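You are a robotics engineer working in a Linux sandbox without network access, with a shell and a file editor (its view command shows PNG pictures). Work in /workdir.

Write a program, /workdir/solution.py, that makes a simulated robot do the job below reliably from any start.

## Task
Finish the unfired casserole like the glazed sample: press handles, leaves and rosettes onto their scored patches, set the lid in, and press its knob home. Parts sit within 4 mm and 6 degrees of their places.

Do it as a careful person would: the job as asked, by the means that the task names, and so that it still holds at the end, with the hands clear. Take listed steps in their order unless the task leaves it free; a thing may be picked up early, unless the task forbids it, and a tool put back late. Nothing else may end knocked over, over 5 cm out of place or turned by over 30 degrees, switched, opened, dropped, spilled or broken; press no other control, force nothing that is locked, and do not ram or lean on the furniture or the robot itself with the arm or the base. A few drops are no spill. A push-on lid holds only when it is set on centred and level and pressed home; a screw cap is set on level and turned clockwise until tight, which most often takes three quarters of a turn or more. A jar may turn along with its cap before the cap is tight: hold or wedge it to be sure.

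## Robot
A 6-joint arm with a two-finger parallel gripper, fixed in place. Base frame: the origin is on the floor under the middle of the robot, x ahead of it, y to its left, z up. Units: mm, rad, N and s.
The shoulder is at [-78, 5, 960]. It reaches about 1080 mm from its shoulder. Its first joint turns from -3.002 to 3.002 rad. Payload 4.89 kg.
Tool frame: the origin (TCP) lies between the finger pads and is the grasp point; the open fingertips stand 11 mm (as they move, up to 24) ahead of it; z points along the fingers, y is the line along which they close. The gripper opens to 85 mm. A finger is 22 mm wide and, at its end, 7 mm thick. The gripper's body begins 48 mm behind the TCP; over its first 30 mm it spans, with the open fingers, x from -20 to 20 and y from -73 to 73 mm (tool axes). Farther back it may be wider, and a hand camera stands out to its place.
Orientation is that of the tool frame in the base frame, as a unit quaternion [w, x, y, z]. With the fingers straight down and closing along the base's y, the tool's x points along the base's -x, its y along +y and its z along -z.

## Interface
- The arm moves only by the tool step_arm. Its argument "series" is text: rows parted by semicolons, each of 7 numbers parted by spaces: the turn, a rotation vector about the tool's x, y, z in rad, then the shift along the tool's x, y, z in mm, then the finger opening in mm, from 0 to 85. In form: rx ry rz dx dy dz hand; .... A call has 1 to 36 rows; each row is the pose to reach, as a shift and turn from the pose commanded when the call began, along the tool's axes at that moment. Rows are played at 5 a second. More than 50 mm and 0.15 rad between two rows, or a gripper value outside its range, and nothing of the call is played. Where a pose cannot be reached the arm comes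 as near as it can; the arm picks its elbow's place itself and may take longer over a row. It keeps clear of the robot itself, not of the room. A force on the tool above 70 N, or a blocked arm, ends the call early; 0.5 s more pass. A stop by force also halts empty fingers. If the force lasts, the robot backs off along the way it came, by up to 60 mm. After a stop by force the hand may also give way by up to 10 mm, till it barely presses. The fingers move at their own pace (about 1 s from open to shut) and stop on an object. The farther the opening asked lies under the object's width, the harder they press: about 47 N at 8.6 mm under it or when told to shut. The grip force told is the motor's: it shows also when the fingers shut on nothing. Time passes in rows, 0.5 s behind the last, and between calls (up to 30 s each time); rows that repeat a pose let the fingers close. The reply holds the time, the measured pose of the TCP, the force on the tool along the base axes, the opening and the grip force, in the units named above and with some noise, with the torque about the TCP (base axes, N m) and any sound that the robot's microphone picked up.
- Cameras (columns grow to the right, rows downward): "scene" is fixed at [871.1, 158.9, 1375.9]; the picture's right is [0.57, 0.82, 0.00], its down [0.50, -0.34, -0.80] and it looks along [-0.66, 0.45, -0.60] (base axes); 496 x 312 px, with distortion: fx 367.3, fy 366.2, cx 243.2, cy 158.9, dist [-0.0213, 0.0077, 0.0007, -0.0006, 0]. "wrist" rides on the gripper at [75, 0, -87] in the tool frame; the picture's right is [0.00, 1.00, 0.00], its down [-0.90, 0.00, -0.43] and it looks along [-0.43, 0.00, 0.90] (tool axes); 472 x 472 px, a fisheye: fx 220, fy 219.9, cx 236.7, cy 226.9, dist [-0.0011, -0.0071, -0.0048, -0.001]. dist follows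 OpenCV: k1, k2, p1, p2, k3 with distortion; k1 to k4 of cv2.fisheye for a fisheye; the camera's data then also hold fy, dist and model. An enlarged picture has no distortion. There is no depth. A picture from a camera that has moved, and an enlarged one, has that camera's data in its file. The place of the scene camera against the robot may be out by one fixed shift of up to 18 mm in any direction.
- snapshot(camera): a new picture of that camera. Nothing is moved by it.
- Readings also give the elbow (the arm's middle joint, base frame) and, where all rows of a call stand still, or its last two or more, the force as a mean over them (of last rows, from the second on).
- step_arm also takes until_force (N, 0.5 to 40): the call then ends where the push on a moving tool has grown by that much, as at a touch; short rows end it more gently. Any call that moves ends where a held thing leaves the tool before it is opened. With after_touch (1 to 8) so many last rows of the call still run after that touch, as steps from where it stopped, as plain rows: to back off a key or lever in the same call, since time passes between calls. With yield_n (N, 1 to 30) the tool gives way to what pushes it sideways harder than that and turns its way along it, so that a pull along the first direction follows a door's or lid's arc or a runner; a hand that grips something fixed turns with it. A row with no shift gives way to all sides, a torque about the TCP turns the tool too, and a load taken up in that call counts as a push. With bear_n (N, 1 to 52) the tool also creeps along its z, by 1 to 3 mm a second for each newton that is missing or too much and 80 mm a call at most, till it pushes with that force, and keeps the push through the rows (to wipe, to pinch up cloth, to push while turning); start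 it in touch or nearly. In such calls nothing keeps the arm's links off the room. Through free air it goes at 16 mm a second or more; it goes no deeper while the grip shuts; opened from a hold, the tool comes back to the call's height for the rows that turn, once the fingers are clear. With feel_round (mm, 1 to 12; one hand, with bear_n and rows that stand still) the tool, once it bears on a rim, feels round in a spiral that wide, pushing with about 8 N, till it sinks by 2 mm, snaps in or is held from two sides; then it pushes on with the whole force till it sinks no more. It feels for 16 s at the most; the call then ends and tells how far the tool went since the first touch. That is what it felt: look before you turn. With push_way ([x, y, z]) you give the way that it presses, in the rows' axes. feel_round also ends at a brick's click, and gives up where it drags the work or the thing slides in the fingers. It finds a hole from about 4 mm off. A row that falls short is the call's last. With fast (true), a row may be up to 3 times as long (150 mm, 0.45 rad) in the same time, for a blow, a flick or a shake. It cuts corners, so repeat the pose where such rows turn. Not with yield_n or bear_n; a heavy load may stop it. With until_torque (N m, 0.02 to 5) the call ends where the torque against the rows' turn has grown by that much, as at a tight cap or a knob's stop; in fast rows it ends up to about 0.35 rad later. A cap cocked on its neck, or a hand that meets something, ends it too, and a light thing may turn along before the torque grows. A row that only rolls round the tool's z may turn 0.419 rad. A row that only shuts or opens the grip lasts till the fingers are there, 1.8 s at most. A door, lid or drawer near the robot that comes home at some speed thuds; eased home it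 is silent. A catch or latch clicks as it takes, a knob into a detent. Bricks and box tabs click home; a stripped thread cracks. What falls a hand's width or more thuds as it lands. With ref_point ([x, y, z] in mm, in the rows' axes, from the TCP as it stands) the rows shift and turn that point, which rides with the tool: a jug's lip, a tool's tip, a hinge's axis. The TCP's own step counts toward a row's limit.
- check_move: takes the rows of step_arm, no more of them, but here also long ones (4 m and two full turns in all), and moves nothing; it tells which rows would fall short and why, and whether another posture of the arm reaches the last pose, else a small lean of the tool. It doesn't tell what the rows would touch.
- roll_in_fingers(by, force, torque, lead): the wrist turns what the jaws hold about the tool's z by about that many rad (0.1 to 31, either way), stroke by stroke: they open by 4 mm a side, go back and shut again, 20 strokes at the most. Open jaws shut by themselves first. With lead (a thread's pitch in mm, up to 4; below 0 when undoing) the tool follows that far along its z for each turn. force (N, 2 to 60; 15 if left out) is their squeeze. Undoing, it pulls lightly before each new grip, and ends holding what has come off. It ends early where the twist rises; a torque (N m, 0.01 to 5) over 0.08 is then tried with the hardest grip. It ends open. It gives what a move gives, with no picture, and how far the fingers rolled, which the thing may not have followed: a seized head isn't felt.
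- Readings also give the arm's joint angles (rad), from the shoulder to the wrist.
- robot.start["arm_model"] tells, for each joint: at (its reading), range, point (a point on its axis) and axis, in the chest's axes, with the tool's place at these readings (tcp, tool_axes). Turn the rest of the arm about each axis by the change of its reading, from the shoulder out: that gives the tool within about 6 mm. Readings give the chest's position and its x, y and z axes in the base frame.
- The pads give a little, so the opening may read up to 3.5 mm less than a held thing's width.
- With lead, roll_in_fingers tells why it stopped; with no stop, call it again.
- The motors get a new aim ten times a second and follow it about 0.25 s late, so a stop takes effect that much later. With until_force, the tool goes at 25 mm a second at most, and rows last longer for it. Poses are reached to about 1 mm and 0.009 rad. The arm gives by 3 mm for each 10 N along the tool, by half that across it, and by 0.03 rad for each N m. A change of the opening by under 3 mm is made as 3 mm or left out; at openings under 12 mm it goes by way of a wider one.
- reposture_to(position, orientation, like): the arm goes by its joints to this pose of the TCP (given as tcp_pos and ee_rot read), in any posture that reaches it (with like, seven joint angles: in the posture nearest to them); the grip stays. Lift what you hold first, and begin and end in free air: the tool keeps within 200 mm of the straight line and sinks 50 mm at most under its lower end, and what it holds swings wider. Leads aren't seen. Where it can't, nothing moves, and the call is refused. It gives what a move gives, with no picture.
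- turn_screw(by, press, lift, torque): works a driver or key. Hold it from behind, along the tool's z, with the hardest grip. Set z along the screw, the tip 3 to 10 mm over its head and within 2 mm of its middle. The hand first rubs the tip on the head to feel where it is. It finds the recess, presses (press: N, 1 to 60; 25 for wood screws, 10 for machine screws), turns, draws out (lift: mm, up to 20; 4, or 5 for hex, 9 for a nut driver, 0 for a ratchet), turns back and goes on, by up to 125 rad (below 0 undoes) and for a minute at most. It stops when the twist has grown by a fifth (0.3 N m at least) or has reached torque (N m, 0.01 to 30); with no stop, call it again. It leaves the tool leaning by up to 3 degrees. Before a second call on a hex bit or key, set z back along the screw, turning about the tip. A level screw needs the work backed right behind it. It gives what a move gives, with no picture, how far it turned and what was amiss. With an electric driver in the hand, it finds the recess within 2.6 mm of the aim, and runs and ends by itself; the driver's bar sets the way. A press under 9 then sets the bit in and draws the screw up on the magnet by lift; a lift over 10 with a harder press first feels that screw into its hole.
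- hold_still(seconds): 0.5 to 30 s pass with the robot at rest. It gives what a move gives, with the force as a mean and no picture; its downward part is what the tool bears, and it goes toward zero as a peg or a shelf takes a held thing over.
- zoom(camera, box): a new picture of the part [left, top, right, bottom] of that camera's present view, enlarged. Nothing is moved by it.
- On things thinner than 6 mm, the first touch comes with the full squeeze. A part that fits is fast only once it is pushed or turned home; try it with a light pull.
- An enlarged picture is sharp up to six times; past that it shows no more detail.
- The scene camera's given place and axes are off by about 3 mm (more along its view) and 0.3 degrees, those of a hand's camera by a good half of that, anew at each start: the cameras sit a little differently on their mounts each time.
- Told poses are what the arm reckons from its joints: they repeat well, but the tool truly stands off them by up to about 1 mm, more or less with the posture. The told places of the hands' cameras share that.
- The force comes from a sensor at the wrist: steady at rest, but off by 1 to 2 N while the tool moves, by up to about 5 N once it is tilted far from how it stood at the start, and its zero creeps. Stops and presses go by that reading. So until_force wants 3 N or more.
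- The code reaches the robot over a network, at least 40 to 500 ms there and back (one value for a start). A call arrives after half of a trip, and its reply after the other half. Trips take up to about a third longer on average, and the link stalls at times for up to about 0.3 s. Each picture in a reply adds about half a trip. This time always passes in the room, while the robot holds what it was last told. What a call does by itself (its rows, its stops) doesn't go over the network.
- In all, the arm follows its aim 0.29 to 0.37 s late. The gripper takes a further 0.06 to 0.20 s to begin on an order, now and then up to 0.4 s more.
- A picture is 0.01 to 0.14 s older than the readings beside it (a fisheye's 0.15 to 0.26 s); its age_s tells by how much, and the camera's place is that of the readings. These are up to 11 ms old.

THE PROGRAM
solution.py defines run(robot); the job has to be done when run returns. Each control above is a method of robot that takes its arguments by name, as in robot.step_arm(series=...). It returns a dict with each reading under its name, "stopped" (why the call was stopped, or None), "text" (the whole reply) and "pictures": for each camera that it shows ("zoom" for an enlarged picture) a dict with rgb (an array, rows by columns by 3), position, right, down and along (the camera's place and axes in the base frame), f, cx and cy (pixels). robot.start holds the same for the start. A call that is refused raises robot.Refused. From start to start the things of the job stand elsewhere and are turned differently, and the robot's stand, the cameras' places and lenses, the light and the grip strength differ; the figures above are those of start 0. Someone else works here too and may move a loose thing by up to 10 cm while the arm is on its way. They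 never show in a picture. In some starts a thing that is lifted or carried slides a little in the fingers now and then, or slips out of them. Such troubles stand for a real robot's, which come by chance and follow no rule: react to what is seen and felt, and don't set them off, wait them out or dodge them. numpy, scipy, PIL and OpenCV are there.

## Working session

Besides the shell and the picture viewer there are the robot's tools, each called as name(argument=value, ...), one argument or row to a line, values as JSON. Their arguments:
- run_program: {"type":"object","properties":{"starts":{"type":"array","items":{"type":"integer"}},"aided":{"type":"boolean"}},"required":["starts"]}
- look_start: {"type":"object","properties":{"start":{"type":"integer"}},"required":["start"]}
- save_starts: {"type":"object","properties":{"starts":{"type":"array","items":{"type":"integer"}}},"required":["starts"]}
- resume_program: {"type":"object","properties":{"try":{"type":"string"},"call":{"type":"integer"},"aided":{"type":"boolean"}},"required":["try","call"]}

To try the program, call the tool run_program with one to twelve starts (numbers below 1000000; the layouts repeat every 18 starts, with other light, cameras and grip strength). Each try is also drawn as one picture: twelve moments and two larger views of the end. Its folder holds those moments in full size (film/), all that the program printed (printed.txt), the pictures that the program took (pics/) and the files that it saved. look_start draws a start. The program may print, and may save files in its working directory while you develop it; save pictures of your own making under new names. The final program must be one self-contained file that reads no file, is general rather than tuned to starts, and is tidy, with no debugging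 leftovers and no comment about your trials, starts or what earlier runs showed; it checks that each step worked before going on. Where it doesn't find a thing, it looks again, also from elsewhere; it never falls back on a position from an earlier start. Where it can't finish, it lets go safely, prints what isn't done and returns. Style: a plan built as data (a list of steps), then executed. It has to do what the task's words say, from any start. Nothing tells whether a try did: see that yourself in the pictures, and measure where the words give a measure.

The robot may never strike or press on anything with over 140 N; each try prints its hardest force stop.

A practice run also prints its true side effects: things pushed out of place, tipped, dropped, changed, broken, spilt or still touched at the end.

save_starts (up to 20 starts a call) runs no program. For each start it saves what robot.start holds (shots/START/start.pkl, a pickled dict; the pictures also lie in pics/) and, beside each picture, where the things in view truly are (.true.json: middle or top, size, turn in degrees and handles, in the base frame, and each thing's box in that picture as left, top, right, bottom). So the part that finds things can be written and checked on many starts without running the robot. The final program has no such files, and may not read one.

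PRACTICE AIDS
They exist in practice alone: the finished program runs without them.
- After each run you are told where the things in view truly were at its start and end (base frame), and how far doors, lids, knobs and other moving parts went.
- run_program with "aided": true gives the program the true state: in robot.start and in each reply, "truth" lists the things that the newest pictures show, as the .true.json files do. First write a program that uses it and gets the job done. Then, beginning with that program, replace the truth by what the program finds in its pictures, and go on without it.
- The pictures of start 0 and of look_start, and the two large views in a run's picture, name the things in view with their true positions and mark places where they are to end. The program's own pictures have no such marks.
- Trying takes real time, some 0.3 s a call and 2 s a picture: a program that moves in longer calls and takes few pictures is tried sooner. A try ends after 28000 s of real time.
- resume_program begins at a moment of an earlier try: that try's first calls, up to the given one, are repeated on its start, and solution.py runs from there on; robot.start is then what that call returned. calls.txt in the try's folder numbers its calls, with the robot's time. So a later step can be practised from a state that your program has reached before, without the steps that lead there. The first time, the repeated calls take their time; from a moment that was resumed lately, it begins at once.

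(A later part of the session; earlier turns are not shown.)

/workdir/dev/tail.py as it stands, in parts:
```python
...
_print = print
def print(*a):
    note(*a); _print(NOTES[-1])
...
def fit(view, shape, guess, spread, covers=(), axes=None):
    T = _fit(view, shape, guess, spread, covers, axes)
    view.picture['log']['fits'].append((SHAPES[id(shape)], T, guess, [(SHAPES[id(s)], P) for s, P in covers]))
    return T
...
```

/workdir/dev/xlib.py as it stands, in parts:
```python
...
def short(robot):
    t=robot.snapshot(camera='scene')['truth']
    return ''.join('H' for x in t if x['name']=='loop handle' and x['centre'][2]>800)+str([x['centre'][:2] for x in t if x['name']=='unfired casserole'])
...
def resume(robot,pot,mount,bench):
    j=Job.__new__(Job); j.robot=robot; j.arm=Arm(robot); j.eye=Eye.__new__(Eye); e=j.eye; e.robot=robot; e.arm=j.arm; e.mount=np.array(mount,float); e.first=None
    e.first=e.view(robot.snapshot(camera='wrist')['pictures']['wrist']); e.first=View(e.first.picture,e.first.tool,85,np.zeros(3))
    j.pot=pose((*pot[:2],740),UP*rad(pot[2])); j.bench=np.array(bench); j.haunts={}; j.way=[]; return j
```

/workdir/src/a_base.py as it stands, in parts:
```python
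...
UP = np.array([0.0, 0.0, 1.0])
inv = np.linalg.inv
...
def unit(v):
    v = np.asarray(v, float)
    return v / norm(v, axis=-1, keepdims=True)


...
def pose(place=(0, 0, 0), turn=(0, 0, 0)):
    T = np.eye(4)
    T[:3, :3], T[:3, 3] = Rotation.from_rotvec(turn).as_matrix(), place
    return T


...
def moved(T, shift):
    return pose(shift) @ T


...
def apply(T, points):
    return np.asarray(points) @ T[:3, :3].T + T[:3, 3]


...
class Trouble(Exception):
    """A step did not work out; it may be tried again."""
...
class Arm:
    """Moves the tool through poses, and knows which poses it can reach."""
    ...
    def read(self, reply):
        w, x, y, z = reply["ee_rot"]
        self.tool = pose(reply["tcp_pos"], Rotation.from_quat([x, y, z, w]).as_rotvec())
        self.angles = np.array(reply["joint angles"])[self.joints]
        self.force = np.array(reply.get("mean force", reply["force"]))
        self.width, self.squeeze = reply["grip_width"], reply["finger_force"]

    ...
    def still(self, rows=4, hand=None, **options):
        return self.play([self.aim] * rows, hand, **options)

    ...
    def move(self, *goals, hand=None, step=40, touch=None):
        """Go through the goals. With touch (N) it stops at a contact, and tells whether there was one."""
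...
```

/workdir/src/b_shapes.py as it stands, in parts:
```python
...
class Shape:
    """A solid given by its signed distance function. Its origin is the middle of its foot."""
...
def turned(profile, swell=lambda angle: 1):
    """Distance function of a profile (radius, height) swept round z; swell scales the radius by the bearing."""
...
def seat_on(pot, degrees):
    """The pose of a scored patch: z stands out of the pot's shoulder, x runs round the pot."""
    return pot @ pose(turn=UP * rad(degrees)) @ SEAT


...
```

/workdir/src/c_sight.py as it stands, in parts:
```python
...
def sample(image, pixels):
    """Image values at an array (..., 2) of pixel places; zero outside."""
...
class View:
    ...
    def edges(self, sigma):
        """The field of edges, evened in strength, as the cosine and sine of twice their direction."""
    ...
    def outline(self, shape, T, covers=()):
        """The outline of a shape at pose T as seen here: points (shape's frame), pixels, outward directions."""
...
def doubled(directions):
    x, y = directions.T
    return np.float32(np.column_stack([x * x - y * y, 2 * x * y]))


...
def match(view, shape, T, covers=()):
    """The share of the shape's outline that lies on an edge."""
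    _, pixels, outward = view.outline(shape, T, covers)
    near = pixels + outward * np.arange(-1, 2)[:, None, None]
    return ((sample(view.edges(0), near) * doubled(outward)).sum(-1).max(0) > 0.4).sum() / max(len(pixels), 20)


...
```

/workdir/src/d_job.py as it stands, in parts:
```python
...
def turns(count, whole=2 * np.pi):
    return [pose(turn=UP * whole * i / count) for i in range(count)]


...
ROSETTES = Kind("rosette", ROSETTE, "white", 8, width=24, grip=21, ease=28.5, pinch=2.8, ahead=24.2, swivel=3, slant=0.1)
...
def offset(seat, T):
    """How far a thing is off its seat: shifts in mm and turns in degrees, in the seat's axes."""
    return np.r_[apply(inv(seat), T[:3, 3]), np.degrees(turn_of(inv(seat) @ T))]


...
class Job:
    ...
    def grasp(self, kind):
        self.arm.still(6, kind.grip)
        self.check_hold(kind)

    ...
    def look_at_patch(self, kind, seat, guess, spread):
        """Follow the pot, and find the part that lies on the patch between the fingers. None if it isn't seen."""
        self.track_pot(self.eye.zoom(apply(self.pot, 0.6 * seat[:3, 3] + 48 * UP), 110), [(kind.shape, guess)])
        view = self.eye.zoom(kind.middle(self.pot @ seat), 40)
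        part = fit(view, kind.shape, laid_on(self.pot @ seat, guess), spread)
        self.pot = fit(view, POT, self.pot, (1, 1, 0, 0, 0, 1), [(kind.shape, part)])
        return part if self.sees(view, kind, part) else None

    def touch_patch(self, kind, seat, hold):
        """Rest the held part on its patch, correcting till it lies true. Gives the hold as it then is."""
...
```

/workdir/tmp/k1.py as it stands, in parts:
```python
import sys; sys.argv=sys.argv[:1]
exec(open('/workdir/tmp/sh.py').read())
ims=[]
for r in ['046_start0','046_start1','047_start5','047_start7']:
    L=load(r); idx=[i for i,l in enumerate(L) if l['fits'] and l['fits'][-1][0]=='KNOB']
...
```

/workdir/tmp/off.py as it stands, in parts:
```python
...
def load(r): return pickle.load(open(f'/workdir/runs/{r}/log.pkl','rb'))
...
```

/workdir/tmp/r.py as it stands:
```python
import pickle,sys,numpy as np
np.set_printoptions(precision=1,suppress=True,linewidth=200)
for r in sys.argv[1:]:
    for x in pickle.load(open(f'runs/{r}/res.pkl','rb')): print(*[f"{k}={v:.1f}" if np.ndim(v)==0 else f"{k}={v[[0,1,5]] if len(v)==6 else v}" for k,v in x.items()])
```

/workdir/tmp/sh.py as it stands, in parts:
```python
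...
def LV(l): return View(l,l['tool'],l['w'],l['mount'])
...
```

View /workdir/tmp/m.png

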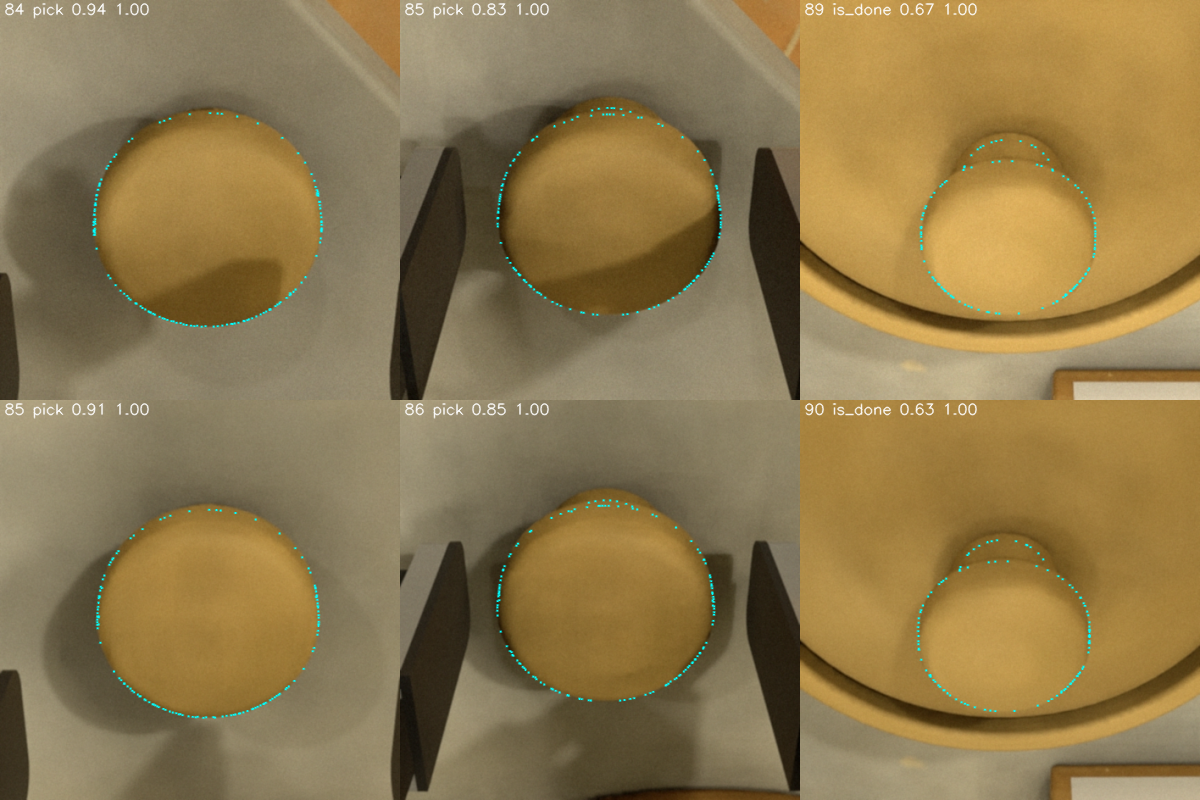

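```bash
cd /workdir && cat > tmp/k2.py <<'E'
import sys; sys.argv=sys.argv[:1]
exec(open('/workdir/tmp/sh.py').read())
D=[]
for r in ['046_start0','046_start1','046_start2','047_start5','047_start7','047_start8','047_start10','047_start11','047_start12','047_start13']:
    L=load(r); idx=[i for i,l in enumerate(L) if l['fits'] and l['fits'][-1][0]=='KNOB' and l['tag'].split()[0] in('pick','is_done')][:3]
    D+=[[LV(L[i]),L[i]['fits'][-1][1],L[i],r,i] for i in idx]
def prof(p): return [(p[0],0),(p[1],p[2]),(p[3],p[4]),(p[5],p[6]),(p[7],p[8]),(p[9],p[10]),(p[11],p[12]),(8,28)]
def score(p,sig):
    S=Shape(turned(prof(p)),20,28,tries=60000); s=0
    for v,T,*_ in D:
        _,px,out=v.outline(S,T); s+=(sample(v.edges(sig),px)*doubled(out)).sum()/len(px)
    return s/len(D),S
p=np.array([12.5,12.5,3,11,9,12,14,19.3,18,19,23,17.3,25.7]); rng=np.random.default_rng(0)
for sig in (2.5,1.2,1.2):
    b,S=score(p,sig)
    for k in range(130):
        q=p+rng.normal(0,.6,len(p))*(rng.random(len(p))<.3); s,S2=score(q,sig)
        if s>b: p,b,S=q,s,S2
    for d in D: d[1]=fit(d[0],S,d[1],(1,1,0,0,0,0))
    print(sig,b,np.round(prof(p),1).tolist(),flush=True)
print([round(match(v,S,T),2) for v,T,*_ in D])
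E
time python tmp/k2.py
```

```text
2.5 0.48828033 [[12.9, 0.0], [12.5, 3.0], [10.6, 9.1], [11.6, 12.8], [19.2, 17.2], [19.0, 23.0], [17.3, 25.7], [8.0, 28.0]]
1.2 0.72392815 [[12.9, 0.0], [11.4, 2.6], [10.6, 9.1], [12.0, 12.8], [19.2, 17.0], [19.0, 23.0], [17.3, 25.7], [8.0, 28.0]]
1.2 0.7318827 [[13.0, 0.0], [10.8, 2.9], [8.3, 9.6], [11.8, 12.7], [19.2, 17.0], [18.9, 23.2], [17.3, 25.6], [8.0, 28.0]]
[np.float64(0.99), np.float64(0.99), np.float64(0.87), np.float64(0.99), np.float64(0.97), np.float64(0.92), np.float64(0.99), np.float64(0.98), np.float64(0.91), np.float64(0.97), np.float64(0.95), np.float64(0.86), np.float64(0.99), np.float64(0.99), np.float64(0.9), np.float64(0.99), np.float64(0.98), np.float64(0.92), np.float64(0.99), np.float64(0.99), np.float64(0.95), np.float64(0.91), np.float64(0.84), np.float64(0.9), np.float64(0.99), np.float64(1.0), np.float64(0.83), np.float64(0.99), np.float64(0.98), np.float64(0.78)]
real	0m22.918s
user	0m22.244s
sys	0m0.507s
```

```bash
cd /workdir && sed -i 's/^KNOB = .*/KNOB = Shape(turned([(13, 0), (10.8, 2.9), (8.8, 9), (11.8, 12.7), (19.2, 17), (18.9, 23.2), (17.3, 25.6), (8, 28)]), 20, 28, tries=150000)/' src/b_shapes.py && python tmp/sh.py 047_start4:8,12,14,16,27,38,75,62,64 3 420
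```

```text
(no output)
```

View /workdir/tmp/m.png

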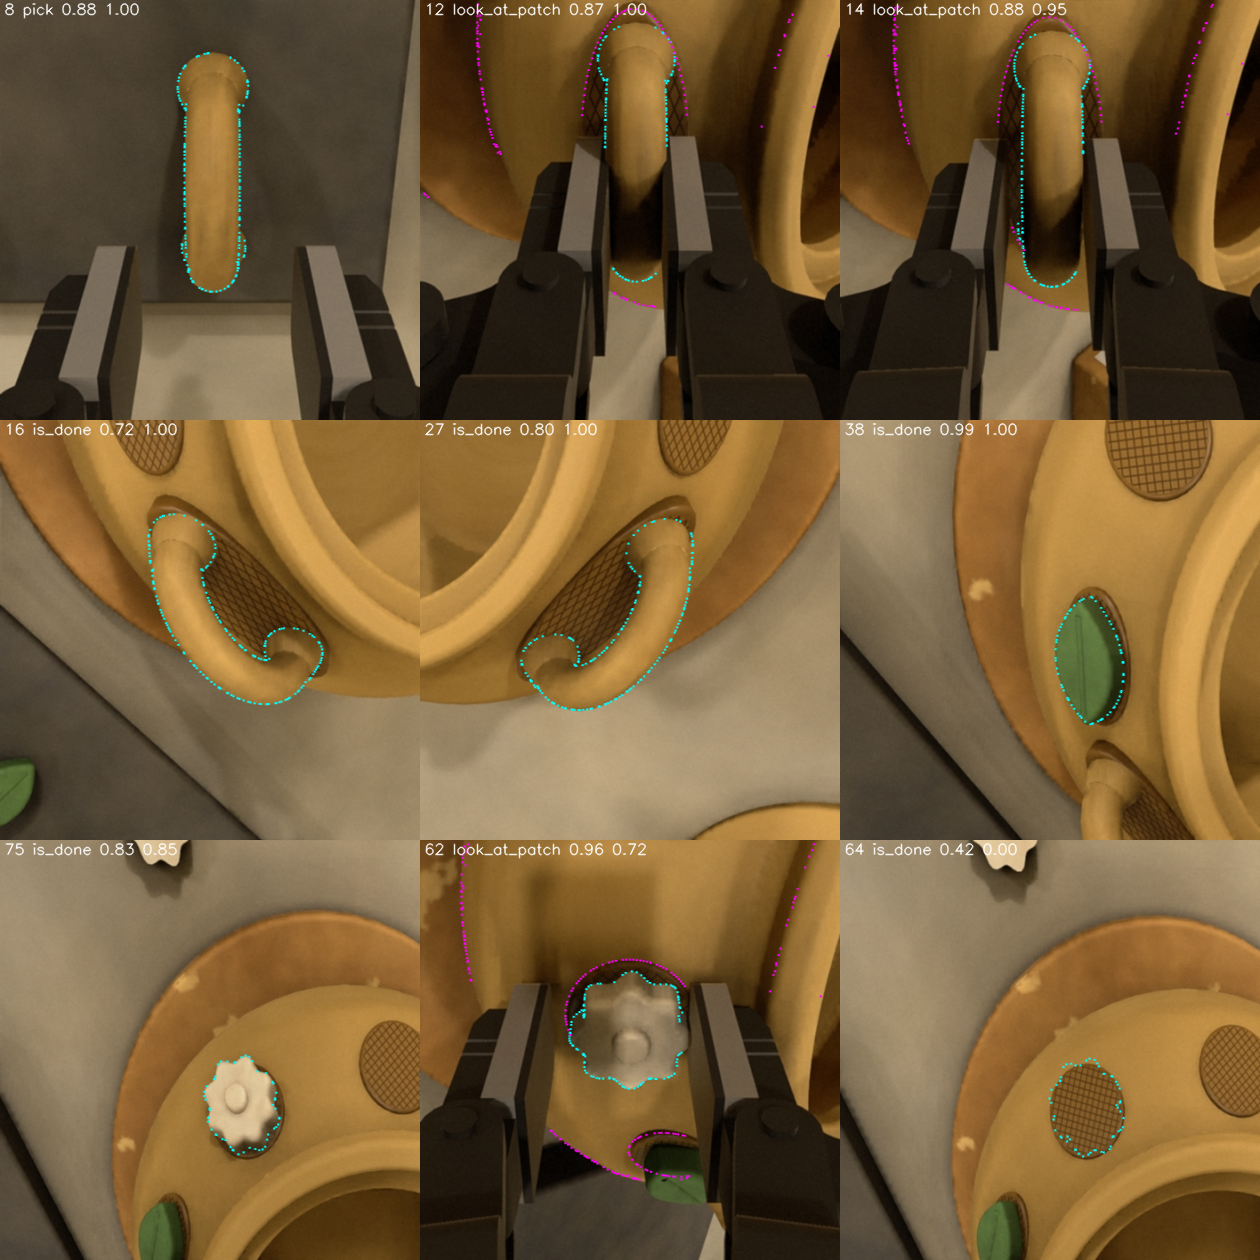

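```bash
cd /workdir && grep -A14 -m1 'rosette' runs/047_start3/notes.txt | cut -c1-120; echo; grep -A14 -m1 'rosette' runs/047_start14/notes.txt| cut -c1-120; python tmp/r.py 052_start6 | head -40
```

```text
rosette at 439.4,360.2,765.0 lean 0.00 24.0 16.9 #56 c126
   touch 0.9,-0.3,0.0,0.4 proud 0.50 #59 c135
   eased 0.6,-0.2,0.0,0.3 gap 4.2 #61 c138
   check 1.1,0.1,-0.0,0.4 0.91,0.86 #63 c144
rosette at 381.0,415.2,765.0 lean 0.00 24.0 18.8 #67 c152
press on the second rosette: it slipped out of the fingers #67 c153
rosette at 116.3,512.4,740.0 lean 0.00 24.0 18.0 #71 c165
   touch 0.1,-0.7,-0.1,1.2 proud 0.32 #74 c173
   eased -0.9,-4.1,-0.2,9.1 gap 0.16 #76 c176
   touch -2.5,-0.6,-0.2,9.8 proud 0.35 #78 c184
   touch 0.6,-0.7,0.1,0.9 proud -0.2 #80 c191
   eased 0.6,-4.8,-0.1,2.0 gap 0.13 #82 c194
press on the second rosette: row 1 steps farther than a row can; nothing moved #82 c195
rosette at 116.9,513.4,740.0 lean 0.00 24.0 17.4 #86 c209
   touch 2.1,0.1,0.2,0.8 proud 0.21 #89 c217

rosette at 444.2,354.4,765.0 lean 0.00 23.9 17.3 #53 c117
   touch -1.7,-0.4,-0.1,0.1 proud 0.06 #56 c126
   touch -0.3,-0.1,-0.1,0.2 proud -0.3 #58 c133
   eased -0.3,-0.1,-0.0,0.1 gap 4.1 #60 c136
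   check 0.2,0.0,-0.0,0.0 0.90,0.86 #62 c142
rosette at 389.2,412.9,765.0 lean 0.00 23.9 16.3 #66 c150
   touch -0.4,0.5,0.0,0.3 proud 0.05 #69 c158
   eased -0.4,0.4,0.1,0.0 gap 4.4 #71 c161
      heard: thud #71 c163
      heard: thud #71 c164
   check -0.1,1.8,0.0,0.5 0.55,0.05 #73 c166
press on the second rosette: no loose rosette was found #86 c185
press on the second rosette: no loose rosette was found #97 c205
press on the second rosette: no loose rosette was found #111 c228
press on the second rosette: no loose rosette was found #124 c250
D=2.5 slant=0.2 ease=28.5 lift=0.0 gap=-0.4 play=2.2 s1=-0.4 s2=1.9 F1=[-0.   0.3  4.9] F=[-0.1  2.4  4.9] H=2.0 err=[ 0.6 -4.1 -1.1]
D=1.5 slant=0.0 ease=28.5 lift=1.2 gap=3.6 play=2.2 s1=-0.9 s2=1.5 F1=[-0.5  0.6  5.4] F=[-0.1  1.9  3.7] H=2.0 err=[-0.3  0.2 -0.3]
D=1.5 slant=0.0 ease=28.5 lift=1.2 gap=2.8 play=2.2 s1=-0.2 s2=0.1 F1=[0.  0.4 5.5] F=[0.1 1.7 4.3] H=2.0 err=[-0.2 -0.2 -0.4]
D=1.5 slant=0.2 ease=27.2 lift=0.0 gap=2.5 play=1.8 s1=0.1 s2=0.3 F1=[-0.3  0.7  5.5] F=[-0.1  1.1  2.4] H=2.0 err=[ 0.7 -0.2 -0.3]
D=2.5 slant=0.2 ease=27.2 lift=0.0 gap=2.4 play=1.8 s1=-0.1 s2=0.9 F1=[-0.   0.9  4.8] F=[-0.1  0.4  1.9] H=2.0 err=[-0.4 -0.7 -0.3]
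D=3.2 slant=0.2 ease=28.5 lift=0.0 gap=4.8 play=2.2 s1=-1.1 s2=1.5 F1=[-0.1  0.5  5. ] F=[0.2 1.3 4.1] H=1.0 err=[-0.4  0.6 -0.5]
D=3.2 slant=0.0 ease=27.2 lift=1.2 gap=2.1 play=1.2 s1=-0.4 s2=0.4 F1=[-0.1  0.8  5.2] F=[-0.2  1.6  3.8] H=1.0 err=[-0.1 -0.2 -0.1]
D=1.5 slant=0.0 ease=27.2 lift=1.2 gap=2.6 play=1.8 s1=-0.5 s2=1.5 F1=[-0.3  0.4  5. ] F=[-0.2  0.6  2.7] H=1.0 err=[-0.3 -0.5 -0. ]
D=3.2 slant=0.0 ease=27.2 lift=0.0 gap=2.6 play=1.2 s1=-1.0 s2=1.2 F1=[0.2 0.3 5.3] F=[0.  1.9 4.8] H=1.0 err=[-0.1  0.3 -0.3]
D=3.2 slant=0.0 ease=27.2 lift=0.0 gap=3.2 play=1.8 s1=-0.6 s2=1.9 F1=[-0.2  0.7  5.3] F=[0.  2.3 4. ] H=1.0 err=[-0.   0.1 -0.2]
D=1.5 slant=0.2 ease=27.2 lift=0.0 gap=2.7 play=1.8 s1=-0.2 s2=0.4 F1=[-0.1  0.5  5.6] F=[-0.1  1.   2. ] H=1.0 err=[-0.2 -0.5 -0.9]
D=2.5 slant=0.0 ease=27.2 lift=0.0 gap=2.3 play=1.4 s1=-0.4 s2=1.9 F1=[-0.2  0.4  5.1] F=[-0.4  0.8  2.4] H=1.0 err=[ 0.7 -0.  -0.7]
D=3.2 slant=0.2 ease=27.2 lift=1.2 gap=2.7 play=1.4 s1=-0.5 s2=1.4 F1=[-0.2  0.7  5.3] F=[-0.4 -0.6  2.5] H=1.0 err=[-0.3 -0.  -0.5]
D=1.5 slant=0.2 ease=28.5 lift=1.2 gap=3.5 play=2.4 s1=-0.2 s2=0.7 F1=[-0.2  0.3  5. ] F=[-0.1  0.9  2.3] H=1.0 err=[-0.2 -0.2 -1.1]
D=3.2 slant=0.0 ease=27.2 lift=0.0 gap=2.6 play=1.8 s1=-0.0 s2=1.1 F1=[-0.2  0.2  4.8] F=[0.1 1.8 4.1] H=1.0 err=[-0.1 -0.4 -1.5]
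D=2.5 slant=0.2 ease=27.2 lift=1.2 gap=2.4 play=1.4 s1=-0.5 s2=1.1 F1=[-0.3  0.3  5.6] F=[-0.7  0.9  2.6] H=1.0 err=[-0.1  0.3 -1.6]
D=2.5 slant=0.2 ease=27.2 lift=0.0 gap=3.2 play=1.8 s1=-0.4 s2=1.6 F1=[-0.4  0.2  5.2] F=[-0.1  0.2  2.1] H=1.0 err=[ 0.1 -0.5 -1.5]
D=2.5 slant=0.2 ease=28.5 lift=1.2 gap=4.1 play=2.2 s1=-0.7 s2=1.0 F1=[-0.3  0.2  5.6] F=[0.  1.7 4.2] H=1.0 err=[ 0.3  0.4 -1.5]
D=2.5 slant=0.0 ease=28.5 lift=1.2 gap=3.3 play=2.2 s1=-0.3 s2=0.4 F1=[-0.5  0.9  5.2] F=[-0.2  1.6  4.2] H=1.0 err=[ 0.1 -0.4 -1.1]
D=3.2 slant=0.0 ease=27.2 lift=1.2 gap=2.7 play=1.8 s1=-0.3 s2=0.5 F1=[-0.   0.8  5.1] F=[-0.5  1.6  4.2] H=1.0 err=[ 0.2  0.2 -1.6]
D=2.5 slant=0.2 ease=28.5 lift=0.0 gap=3.8 play=2.2 s1=-0.9 s2=0.8 F1=[-0.2  0.3  5.5] F=[-0.3  1.9  4.1] H=1.0 err=[-0.1  0.3 -1.6]
D=1.5 slant=0.2 ease=28.5 lift=1.2 gap=2.1 play=2.2 s1=-0.5 s2=-0.3 F1=[-0.5  0.7  5.4] F=[-0.4  1.3  3.7] H=1.0 err=[-0.4 -0.1 -1.2]
D=2.5 slant=0.2 ease=27.2 lift=0.0 gap=2.1 play=1.4 s1=-0.6 s2=0.6 F1=[-0.3  0.6  5.4] F=[-0.4  0.9  2.3] H=1.0 err=[ 0.3  0.  -1.1]
D=3.2 slant=0.2 ease=28.5 lift=1.2 gap=3.7 play=2.4 s1=0.1 s2=0.6 F1=[-0.7  0.8  4.8] F=[-0.6  0.2  1.8] H=1.0 err=[ 0.2 -0.6 -1.5]
D=1.5 slant=0.0 ease=27.2 lift=1.2 gap=2.1 play=1.8 s1=-0.5 s2=0.5 F1=[-1.1  1.   5.1] F=[-0.5  1.8  4. ] H=1.0 err=[ 0.3 -0.4 -1.2]
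D=1.5 slant=0.2 ease=28.5 lift=1.2 gap=3.0 play=2.4 s1=-0.3 s2=0.5 F1=[-0.6  0.9  4.8] F=[-0.2  1.   2.1] H=1.0 err=[-0.  -0.4 -1.3]
D=3.2 slant=0.0 ease=27.2 lift=1.2 gap=2.1 play=1.2 s1=-0.2 s2=1.1 F1=[-0.4  0.7  5.1] F=[-0.1  1.3  3.2] H=1.0 err=[-0.1 -0.2 -1.4]
D=2.5 slant=0.0 ease=27.2 lift=1.2 gap=2.9 play=1.8 s1=-0.5 s2=1.0 F1=[-0.7  0.6  5.3] F=[-0.5  0.9  2.2] H=1.0 err=[-0.2  0.  -1.5]
D=1.5 slant=0.2 ease=28.5 lift=0.0 gap=4.1 play=2.2 s1=-0.7 s2=0.4 F1=[-0.7  0.6  5.2] F=[-0.5  1.9  3.2] H=1.0 err=[-0.3 -0.  -1.1]
D=3.2 slant=0.2 ease=27.2 lift=1.2 gap=3.0 play=1.8 s1=-0.8 s2=-0.0 F1=[-0.4  0.8  4.8] F=[-0.4  0.9  3.7] H=1.0 err=[-0.3 -0.  -1.5]
D=2.5 slant=0.0 ease=28.5 lift=0.0 gap=3.4 play=2.2 s1=0.1 s2=1.2 F1=[-0.3  0.7  4.7] F=[-0.3  2.5  3.8] H=1.0 err=[-0.1 -0.5 -1.4]
D=3.2 slant=0.2 ease=27.2 lift=0.0 gap=3.9 play=1.8 s1=-0.5 s2=0.5 F1=[-0.8  0.5  5.1] F=[-0.4  1.9  3. ] H=1.0 err=[ 0.4  0.2 -1.6]
```

```bash
cd /workdir && cat > dev/y4.py <<'E'
PUSH=[1.5]
def feel(self, way, depth, force, step):
    self.still(3)
    rest, goal = self.force, moved(self.aim, way * depth)
    while self.move(goal, step=step, touch=force):
        touch = self.aim; self.F0=self.force
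        self.play([moved(touch, way * PUSH[0])] * 3)
        if (rest - self.force) @ way > .8:
            self.rest=rest
            return touch
        if (goal - self.aim)[:3, 3] @ way < 0:
            break
    raise Trouble("it met nothing where it was to touch")
Arm.feel=feel
def run(robot):
    j=resume(robot,(174.5,677.7,-135),(-1.73,1.58,.5),(5.166,.1,.239)); arm=j.arm; arm.hand=21; kind=ROSETTES; rng=np.random.default_rng(1); R=[]
    seat=min((seat_on(np.eye(4),18)@t for t in turns(2)),key=lambda s:-(j.pot@s)[:3,0]@arm.tool[:3,0])
    nominal=j.nominal=kind.hold(0); hold=inv(j.pot@seat)@arm.tool
    try:
      for k in range(30):
        D,d=[(1,0),(2,0),(2,.8),(1,1),(3,0),(3,.8)][k%6]; slant=.25; ease=27.2; PUSH[0]=1
        P0=j.pot; hold,touch=j.touch_patch(kind,seat,hold); P1=j.pot; F1=arm.force-arm.rest
        normal=(j.pot@seat)[:3,2]; downhill=unit(normal*normal[2]-UP); B=np.array([np.cross(downhill,normal),downhill,normal]); way=unit(slant*downhill-normal)
        arm.play([moved(touch,D*way)]*4); F2=arm.force-arm.rest
        arm.play([moved(touch,d*way)]*3); F3=arm.force-arm.rest
        arm.still(4,ease); F4=arm.force-arm.rest
        arm.play([moved(touch,.7*normal)]*3); F5=arm.force-arm.rest
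        play=(arm.width-kind.width)/2; centred=arm.tool@inv(hold)
        part=j.look_at_patch(kind,seat,moved(centred,downhill*play/2),(2.5,2.5,0,0,0,6))
        slide=(apply(part,UP*kind.pinch)-apply(centred,UP*kind.pinch))@downhill; error=offset(j.pot@seat,part); inw=-unit(normal*(1,1,0))
        R.append(dict(D=D,d=d,gap=play-slide,play=play,s=(j.pot-P0)[:3,3]@inw,F=np.array([arm.F0-arm.rest,F1,F2,F3,F4,F5])@normal,H=short(robot).count('H'),y=error[1]))
        hold=nominal; across=apply(inv(j.pot@seat)@centred,UP*kind.pinch)[1]
        arm.play([j.pot@seat@pose((error[0],across,0.3))@hold]*3); j.grasp(kind)
    except Exception as e: _print(repr(e))
    pickle.dump(R,open('res.pkl','wb')); open('notes.txt','w').write('\n'.join(NOTES))
E
cat > x.sh <<'E'
#!/bin/bash
cd /workdir; cat src/a_base.py src/b_shapes.py src/c_sight.py src/d_job.py dev/tail.py dev/xlib.py dev/$1.py > solution.py
E
chmod +x x.sh; ./x.sh y4
```

```text
(no output)
```

resume_program(
  try="047_start6",
  call=170,
  aided=true,
)

```text
start 6: the program ran to its end; ended at 962 s after 458 calls; force stops 0; side effects: cas rosette0 is still touched; picture: runs/054_start6/film.png
truly, at the start (base frame, mm): loop handle middle [346.0, 592.0, 780.0], turned 49.0 degrees; loop handle middle [407.0, 540.0, 780.0], turned 49.0 degrees; clay leaf middle [294.0, 531.0, 769.0], turned -41.0 degrees; clay leaf middle [355.0, 479.0, 769.0], turned -41.0 degrees; clay rosette middle [242.0, 471.0, 769.0], turned -41.0 degrees; clay rosette middle [303.0, 418.0, 769.0], turned -41.0 degrees; knobless lid middle [75.0, 887.0, 757.0], turned 58.0 degrees; clay knob middle [-133.0, 759.0, 754.0], turned -142.0 degrees; unfired casserole middle [173.0, 675.0, 803.0], turned -45.0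 degrees; slate slab middle [325.0, 505.0, 752.0], turned -41.0 degrees
truly, at the end (base frame, mm): loop handle middle [234.0, 594.0, 844.0], turned 45.0 degrees; loop handle middle [85.0, 799.0, 748.0], turned 153.0 degrees; clay leaf middle [179.0, 573.0, 836.0], turned -171.0 degrees; clay leaf middle [75.0, 675.0, 836.0], turned -98.0 degrees; clay rosette middle [124.0, 582.0, 836.0], turned 63.0 degrees; clay rosette middle [303.0, 418.0, 769.0], turned -41.0 degrees; knobless lid middle [75.0, 887.0, 757.0], turned 58.0 degrees; clay knob middle [-133.0, 759.0, 754.0], turned -142.0 degrees; unfired casserole middle [164.0, 662.0, 803.0], turned -45.0 degrees; slate slab middle [325.0, 505.0, 752.0], turned -41.0 degrees; pink witness cone middle [-154.0, 864.0, 774.0], turned -45.0 degrees; white witness cone middle [-179.0, 839.0, 774.0], turned -45.0 degrees; yellow witness cone middle [-129.0, 890.0, 774.0], turned -45.0 degrees; dark cone rack middle [-156.0, 863.0, 748.0], turned 45.0 degrees; red tape gun middle [491.0, 342.0, 769.0], turned 55.0 degrees
```

```bash
cd /workdir && python tmp/r.py 054_start6; tail -3 runs/054_start6/printed.txt
```

```text
D=1.0 d=0.0 gap=-0.3 play=1.4 s=-0.6 F=[0.6 3.4 2.1] H=2.0 y=-1.2
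D=2.0 d=0.0 gap=1.9 play=1.2 s=-0.1 F=[0.7 4.5 0.9] H=2.0 y=0.3
D=2.0 d=0.8 gap=1.2 play=1.8 s=0.0 F=[0.1 2.1 0.4] H=2.0 y=-0.5
D=1.0 d=1.0 gap=1.8 play=1.8 s=-0.4 F=[0.1 4.3 0.1] H=2.0 y=-0.6
D=3.0 d=0.0 gap=1.9 play=1.8 s=-0.4 F=[0.7 4.6 0.4] H=2.0 y=-0.4
D=3.0 d=0.8 gap=2.8 play=1.8 s=-0.4 F=[0.5 4.5 0.3] H=1.0 y=0.1
D=1.0 d=0.0 gap=2.7 play=1.8 s=-0.8 F=[1.  4.9 2.4] H=1.0 y=-0.0
D=2.0 d=0.0 gap=1.7 play=1.8 s=-0.5 F=[0.2 4.1 0.8] H=1.0 y=-0.7
D=2.0 d=0.8 gap=2.0 play=1.8 s=0.1 F=[0.4 4.6 0.3] H=1.0 y=-0.0
D=1.0 d=1.0 gap=2.6 play=1.4 s=0.3 F=[0.2 4.2 0.6] H=1.0 y=0.2
D=3.0 d=0.0 gap=1.5 play=1.2 s=-1.9 F=[0.8 2.7 0.8] H=1.0 y=0.7
D=3.0 d=0.8 gap=1.4 play=1.8 s=-1.7 F=[1.  3.7 1. ] H=1.0 y=-0.5
D=1.0 d=0.0 gap=1.8 play=1.8 s=-0.5 F=[0.7 4.9 0.8] H=1.0 y=-0.3
D=2.0 d=0.0 gap=2.1 play=1.8 s=-0.6 F=[ 0.1  4.  -0. ] H=1.0 y=0.1
D=2.0 d=0.8 gap=2.1 play=1.8 s=0.2 F=[1.2 3.4 0.7] H=1.0 y=-0.6
D=1.0 d=1.0 gap=2.6 play=1.8 s=-1.0 F=[0.4 4.5 0.5] H=1.0 y=0.2
D=3.0 d=0.0 gap=1.9 play=1.8 s=-0.8 F=[0.5 2.4 0.5] H=1.0 y=0.2
D=3.0 d=0.8 gap=2.0 play=1.8 s=-0.8 F=[0.7 4.3 0.8] H=1.0 y=-0.1
D=1.0 d=0.0 gap=2.1 play=1.8 s=-0.3 F=[0.4 4.4 0.7] H=1.0 y=-0.2
D=2.0 d=0.0 gap=2.1 play=1.8 s=-1.1 F=[0.2 4.2 1.9] H=1.0 y=0.5
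D=2.0 d=0.8 gap=2.6 play=1.8 s=-0.6 F=[0.1 4.  0. ] H=1.0 y=0.1
D=1.0 d=1.0 gap=2.0 play=1.8 s=-0.7 F=[0.6 4.7 0.6] H=1.0 y=-0.4
D=3.0 d=0.0 gap=1.9 play=1.8 s=-0.0 F=[1.6 4.8 1.1] H=1.0 y=-0.4
D=3.0 d=0.8 gap=1.8 play=1.8 s=-0.3 F=[0.6 4.4 0. ] H=1.0 y=-0.3
D=1.0 d=0.0 gap=1.2 play=1.8 s=-1.0 F=[0.5 4.7 1. ] H=1.0 y=0.1
D=2.0 d=0.0 gap=2.1 play=1.8 s=-0.7 F=[0.4 4.2 0.6] H=1.0 y=-0.4
D=2.0 d=0.8 gap=-0.2 play=1.8 s=-0.6 F=[0.6 4.4 0.7] H=1.0 y=-2.1
D=1.0 d=1.0 gap=1.9 play=1.8 s=-0.4 F=[0.4 2.7 0.4] H=1.0 y=-0.5
D=3.0 d=0.0 gap=0.1 play=1.8 s=-0.8 F=[0.6 4.9 1.2] H=1.0 y=-1.7
D=3.0 d=0.8 gap=1.5 play=1.8 s=-2.0 F=[0.6 4.4 0.8] H=1.0 y=0.4
```

```bash
cd /workdir && cat tmp/r.py; ls -lt dev | head; for r in 048 049 050 051; do echo == $r; tail -n 12 runs/${r}_start6/solution.py | cut -c1-200; head -c 1200 runs/${r}_start6/printed.txt; done
```

```text
import pickle,sys,numpy as np
np.set_printoptions(precision=1,suppress=True,linewidth=200)
for r in sys.argv[1:]:
    for x in pickle.load(open(f'runs/{r}/res.pkl','rb')): print(*[f"{k}={v:.1f}" if np.ndim(v)==0 else f"{k}={v[[0,1,5]] if len(v)==6 else v}" for k,v in x.items()])
total 184
-rw-r--r-- 1 agent agent  2212 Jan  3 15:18 y4.py
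-rw-r--r-- 1 agent agent  1886 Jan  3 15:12 y3.py
-rw-r--r-- 1 agent agent  1582 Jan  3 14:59 y2.py
-rw-r--r-- 1 agent agent  1226 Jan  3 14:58 xlib.py
-rw-r--r-- 1 agent agent   434 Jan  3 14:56 y1.py
-rw-r--r-- 1 agent agent  1591 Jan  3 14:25 tail.py
-rw-r--r-- 1 agent agent 15628 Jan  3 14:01 trial_last.py
-rw-r--r-- 1 agent agent  2950 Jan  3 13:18 x2.py
-rw-r--r-- 1 agent agent  5372 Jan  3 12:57 job_x.py
== 048
            if (goal - self.aim)[:3, 3] @ way < 0:
                break
        raise Trouble("it met nothing where it was to touch")
def tr(robot,cam='scene'):
    t=robot.snapshot(camera=cam)['truth']
    return ' | '.join(f"{x['name'][-6:]} {x['centre']}" for x in t if x['name'] in('loop handle','unfired casserole') or (x['name']=='clay rosette' and x['centre'][2]>800))
def heard(o): return ' '.join(l for l in o['text'].split('\n') if 'heard' in l)
def run(robot):
    a=Arm(robot); a.hand=21; n=-a.tool[:3,2]; down=unit(n*n[2]-UP); touch=moved(a.aim,1.5*n)
    print(tr(robot)); P=moved(touch,4*unit(.1*down-n))
    o=a.play([P]*6,[21]*2+[28.5]*4); print(a.force,heard(o),tr(robot))
    a.still(4); print(tr(robot))
handle [244.0, 610.0, 844.0] | handle [104.0, 746.0, 844.0] | osette [134.0, 597.0, 836.0] | serole [174.0, 678.0, 803.0]
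[-2.52 -4.43  1.48]  handle [249.0, 587.0, 750.0] | handle [105.0, 748.0, 844.0] | osette [134.0, 596.0, 833.0] | serole [175.0, 680.0, 803.0]
handle [249.0, 587.0, 750.0] | handle [105.0, 748.0, 844.0] | osette [134.0, 596.0, 833.0] | serole [175.0, 680.0, 803.0]
== 049
    t=robot.snapshot(camera=cam)['truth']
    return ' | '.join(f"{x['name'][-6:]} {x['centre']}" for x in t if x['name'] in('loop handle','unfired casserole') or (x['name']=='clay rosette' and x['centre'][2]>800))
def heard(o): return ' '.join(l for l in o['text'].split('\n') if 'heard' in l)
def run(robot):
    a=Arm(robot); a.hand=21; n=-a.tool[:3,2]; down=unit(n*n[2]-UP); touch=moved(a.aim,1.5*n); B=np.array([np.cross(down,n),down,n])
    P=moved(touch,4*unit(.1*down-n))
    def say(tag,o): print(tag,(B@a.force).round(1),(B@(a.tool-touch)[:3,3]).round(1),a.width,heard(o),tr(robot))
    say('rest',a.still(3))
    say('push',a.play([P]*4))
    say('wait',a.still(6))
    say('open',a.still(4,28.5))
    say('wait',a.still(6))
rest [0.2 1.1 6.1] [ 0.   0.2 -1.5] 23.6  handle [244.0, 610.0, 844.0] | handle [104.0, 746.0, 844.0] | osette [134.0, 597.0, 836.0] | serole [174.0, 678.0, 803.0]
push [ 0.2  0.4 11.5] [ 0.  -0.1 -1.9] 23.6  handle [244.0, 610.0, 844.0] | handle [-29.0, 832.0, 751.0] | osette [135.0, 598.0, 836.0] | serole [174.0, 678.0, 803.0]
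wait [ 0.3  0.2 11.3] [ 0.  -0.1 -1.9] 23.6  handle [244.0, 610.0, 844.0] | handle [-47.0, 833.0, 747.0] | osette [134.0, 598.0, 836.0] | serole [174.0, 678.0, 803.0]
open [-0.2  2.2  1.4] [ 0.   0.5 -1.8] 28.8  handle [244.0, 610.0, 844.0] | handle [-47.0, 833.0, 747.0] | osette [134.0, 596.0, 834.0] | serole [174.0, 678.0, 803.0]
wait [-0.1  2.5  1.1] [ 0.   0.5 -1.7] 28.8  handle [244.0, 610.0, 844.0] | handle [-47.0, 833.0, 747.0] | osette [134.0, 596.0, 834.0] | serole [174.0, 678.0, 803.0]
== 050
    t=robot.snapshot(camera=cam)['truth']
    return ' | '.join(f"{x['name'][-6:]} {x['centre']}" for x in t if x['name'] in('loop handle','unfired casserole') or (x['name']=='clay rosette' and x['centre'][2]>800))
def heard(o): return ' '.join(l for l in o['text'].split('\n') if 'heard' in l)
def short(robot):
    t=robot.snapshot(camera='scene')['truth']
    return ''.join('H' for x in t if x['name']=='loop handle' and x['centre'][2]>800)
def run(robot):
    a=Arm(robot); a.hand=21; n=-a.tool[:3,2]; down=unit(n*n[2]-UP); touch=moved(a.aim,1.5*n); B=np.array([np.cross(down,n),down,n])
    def say(tag,o): print(tag,(B@a.force).round(1),(B@(a.tool-touch)[:3,3]).round(1),a.width,a.squeeze,heard(o),short(robot))
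    for D in (2,2.5,3,3.5,4,4.5,5,6):
        say(D,a.play([moved(touch,D*unit(.1*down-n))]*6))
    say('open',a.still(4,28.5)); print(tr(robot))
2 [0.2 0.5 8.2] [ 0.   0.1 -1.7] 23.6 17.0  HH
2.5 [0.3 1.  9. ] [ 0.1  0.3 -1.4] 23.6 16.7  HH
3 [0.3 1.5 9.4] [ 0.2 -0.1 -2.3] 23.6 16.9  HH
3.5 [0.3 1.2 8.8] [ 0.2 -0.  -2.4] 23.6 16.6  HH
4 [ 0.1  0.7 11.7] [ 0.2 -0.3 -2.8] 23.6 16.9  HH
4.5 [ 0.2  0.2 11. ] [ 0.3 -0.6 -2.9] 23.6 17.1  HH
5 [ 0.2  0.1 10.8] [ 0.2 -0.5 -2.9] 23.6 16.9  HH
6 [ 0.  -0.5 13.7] [ 0.3 -0.6 -3.2] 23.6 16.9 heard: thud H
open [0.2 2.4 1.1] [ 0.4 -0.2 -3.2] 28.8 0.0  H
handle [245.0, 611.0, 844.0] | handle [-6.0, 762.0, 747.0] | osette [134.0, 597.0, 834.0] | serole [174.0, 679.0, 803.0]
== 051
    t=robot.snapshot(camera='scene')['truth']
    return ''.join('H' for x in t if x['name']=='loop handle' and x['centre'][2]>800)+str([x['centre'][:2] for x in t if x['name']=='unfired casserole'])
SEAT = frame((87.3, 0, 93.3), (np.sin(rad(46)), 0, np.cos(rad(46))), (0, 1, 0))
def tpot(robot):
    t=[x for x in robot.snapshot(camera='scene')['truth'] if x['name']=='unfired casserole'][0]
    return pose((*t['centre'][:2],740),UP*rad(t['yaw']+270))
def run(robot):
    a=Arm(robot); S=tpot(robot)@pose(turn=UP*rad(18))@SEAT; n=S[:3,2]; down=unit(n*n[2]-UP); B=np.array([np.cross(down,n),down,n])
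    G=frame(UP*24.3,-UP,(1,0,0)); a.move(S@pose(UP*60)@G,hand=0); a.move(S@pose(UP*8)@G); touch=a.feel(-n,18,2,.5)
    for D in (2,4,6,8,10,12,16,20):
        o=a.play([moved(touch,D*unit(.1*down-n))]*4); print(D,(B@a.force).round(1),heard(o),short(robot))
    a.move(moved(a.aim,n*60))
2 [0.4 0.3 4.4]  HH[[174.0, 677.0]]
4 [0.3 0.4 6.5]  HH[[175.0, 679.0]]
6 [-0.1  0.4  6.3]  HH[[176.0, 682.0]]
8 [0.3 0.4 6.4]  HH[[177.0, 684.0]]
10 [0.2 0.5 6.4]  HH[[178.0, 686.0]]
12 [0.2 0.5 6.4]  H[[179.0, 689.0]]
16 [ 0.3 -0.7  6.8]  H[[182.0, 694.0]]
20 [-0.1  0.9  3.7]  H[[184.0, 698.0]]
```

```bash
cd /workdir && sed -i 's/{v\[\[0,1,5\]\] if len(v)==6 else v}/{v}/' tmp/r.py && python tmp/r.py 054_start6 | cut -d' ' -f1-3,6- | head -12; grep -il -E "slipped|left the tool|not in the fingers" runs/*/printed.txt; ls -d runs/* | wc -l; python tmp/sh.py 047_start3:66,69,70,71,74,76 3 330 raw
```

```text
D=1.0 d=0.0 gap=-0.3 F=[0.6 3.4 5.6 3.  2.3 2.1] H=2.0 y=-1.2
D=2.0 d=0.0 gap=1.9 F=[0.7 4.5 6.1 3.4 2.8 0.9] H=2.0 y=0.3
D=2.0 d=0.8 gap=1.2 F=[0.1 2.1 5.7 3.1 0.6 0.4] H=2.0 y=-0.5
D=1.0 d=1.0 gap=1.8 F=[0.1 4.3 5.2 5.4 0.2 0.1] H=2.0 y=-0.6
D=3.0 d=0.0 gap=1.9 F=[0.7 4.6 7.8 1.1 0.8 0.4] H=2.0 y=-0.4
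D=3.0 d=0.8 gap=2.8 F=[0.5 4.5 9.1 4.9 0.4 0.3] H=1.0 y=0.1
D=1.0 d=0.0 gap=2.7 F=[1.  4.9 6.3 4.  2.7 2.4] H=1.0 y=-0.0
D=2.0 d=0.0 gap=1.7 F=[0.2 4.1 6.6 3.1 1.3 0.8] H=1.0 y=-0.7
D=2.0 d=0.8 gap=2.0 F=[0.4 4.6 6.2 4.9 1.7 0.3] H=1.0 y=-0.0
D=1.0 d=1.0 gap=2.6 F=[0.2 4.2 4.4 4.3 1.1 0.6] H=1.0 y=0.2
D=3.0 d=0.0 gap=1.5 F=[ 0.8  2.7 10.   3.8  2.6  0.8] H=1.0 y=0.7
D=3.0 d=0.8 gap=1.4 F=[1.  3.7 8.5 5.1 0.6 1. ] H=1.0 y=-0.5
runs/014_start16/printed.txt
runs/027_start16/printed.txt
runs/027_start8/printed.txt
runs/028_start16/printed.txt
runs/033_start16/printed.txt
runs/047_start3/printed.txt
95
```

View /workdir/tmp/m.png

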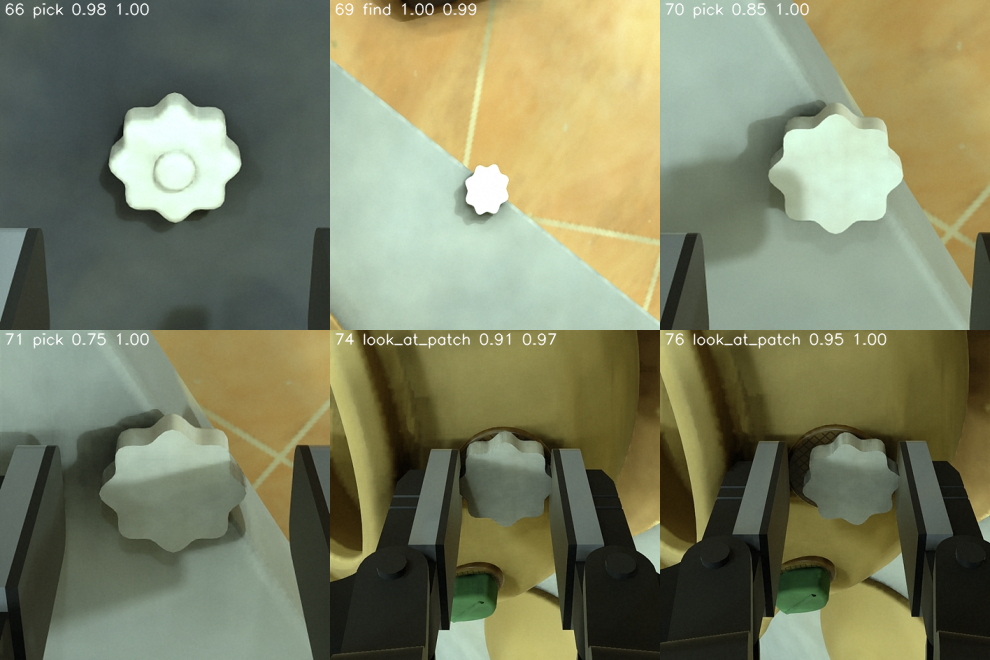

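```bash
cd /workdir && for r in 014_start16 027_start16 027_start8 028_start16 033_start16; do echo == $r; grep -i -m2 -B2 -E "slipped|left the tool|not in the fingers" runs/$r/printed.txt | cut -c1-170; done; python - <<'E'
import json,glob,numpy as np
for s in range(18):
    fs=glob.glob(f'shots/{s}/pics/*scene.true.json') or glob.glob(f'shots/{s}/*scene.true.json')
    if not fs: print(s,'none'); continue
    T=json.load(open(fs[0])); T=T['things'] if isinstance(T,dict) and 'things' in T else T
    P=[t for t in T if t['name']=='unfired casserole'][0]; c=np.array(P['centre'][:2]); a=np.radians(-135)
    out=[]
    for t in T:
        if t['name'] in('unfired casserole','loop handle','clay leaf','clay rosette') or 'witness' in t['name']: continue
        d=np.array(t['centre'][:2])-c; out.append(f"{t['name'].split()[-1]}({d@[np.cos(a),np.sin(a)]:.0f},{d@[-np.sin(a),np.cos(a)]:.0f})")
    print(s,c,*out)
E
```

```text
== 014_start16
    [244. 676.] 
===== clay leaf 1 171
go [120.8 695.5 920.1] err [-0.2  0.7 -0.4] rot [ 0.04 -0.14 -0.2 ] F [2.2, -2.3, -1.2] w 0.0 41.2 stop stopped in row 11: the held thing left the tool; the commanded pos
== 027_start16
loop handle 10: 5.3 5.5 w11.2 | 9.6: 48.3 47.9 w11.2 | 10: 5.8 6.1 w11.2 | 9.9: 6.5 6.8 w11.2 | 9: 22.9 23.4 w11.2 | 8: 23.9 23.9 w11.2 | 7: 28.6 28.5 w11.2 | 10.3: 4.4 3
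STOP stopped in row 2: the held thing left the tool; the commanded pose is 
clay leaf 16: 3.9 3.6 w16.7 | 15.5: 13.8 16.7 w16.7 | 15: 17.4 17.4 w16.7 | 14: 16.9 17.8 w16.7 | 12: 32.7 32.9 w16.7 | (0, 15.5): 17.3 17.0 w16.7
STOP stopped in row 2: the held thing left the tool; the commanded pose is 
== 027_start8
loop handle 10: 5.0 4.2 w11.3 | 9.6: 18.0 17.1 w11.3 | 10: 2.1 2.7 w11.3 | 9.9: 6.4 4.3 w11.3 | 9: 17.2 17.7 w11.3 | 8: 18.2 18.4 w11.3 | 7: 20.4 20.9 w11.3 | 10.3: 2.5 2
STOP stopped in row 2: the held thing left the tool; the commanded pose is 
clay leaf 16: 2.9 2.5 w16.8 | 15.5: 38.3 37.7 w16.8 | 15: 17.0 16.6 w16.8 | 14: 18.5 18.4 w16.8 | 12: 18.5 18.2 w16.8 | (0, 15.5): 36.0 21.9 w16.8
STOP stopped in row 2: the held thing left the tool; the commanded pose is 
== 028_start16
 {'grip': 10, 'D': 1}
4.6 slid  0.1 0.2 0.1 | 35 -23 -33 | -1 -4 -15 46 > -1 0 -15 45
STOP stopped in row 5: the held thing left the tool; the commanded pose is 
--

 {'grip': 10, 'D': 2}
STOP stopped in row 2: the held thing left the tool; the commanded pose is 
== 033_start16
gone [-1.1  0.4 -3.1]
18.9 23.9
STOP stopped in row 4: the held thing left the tool; the commanded pose is Traceback (most recent call last):
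  File "<stdin>", line 6, in <module>
IndexError: list index out of range
```

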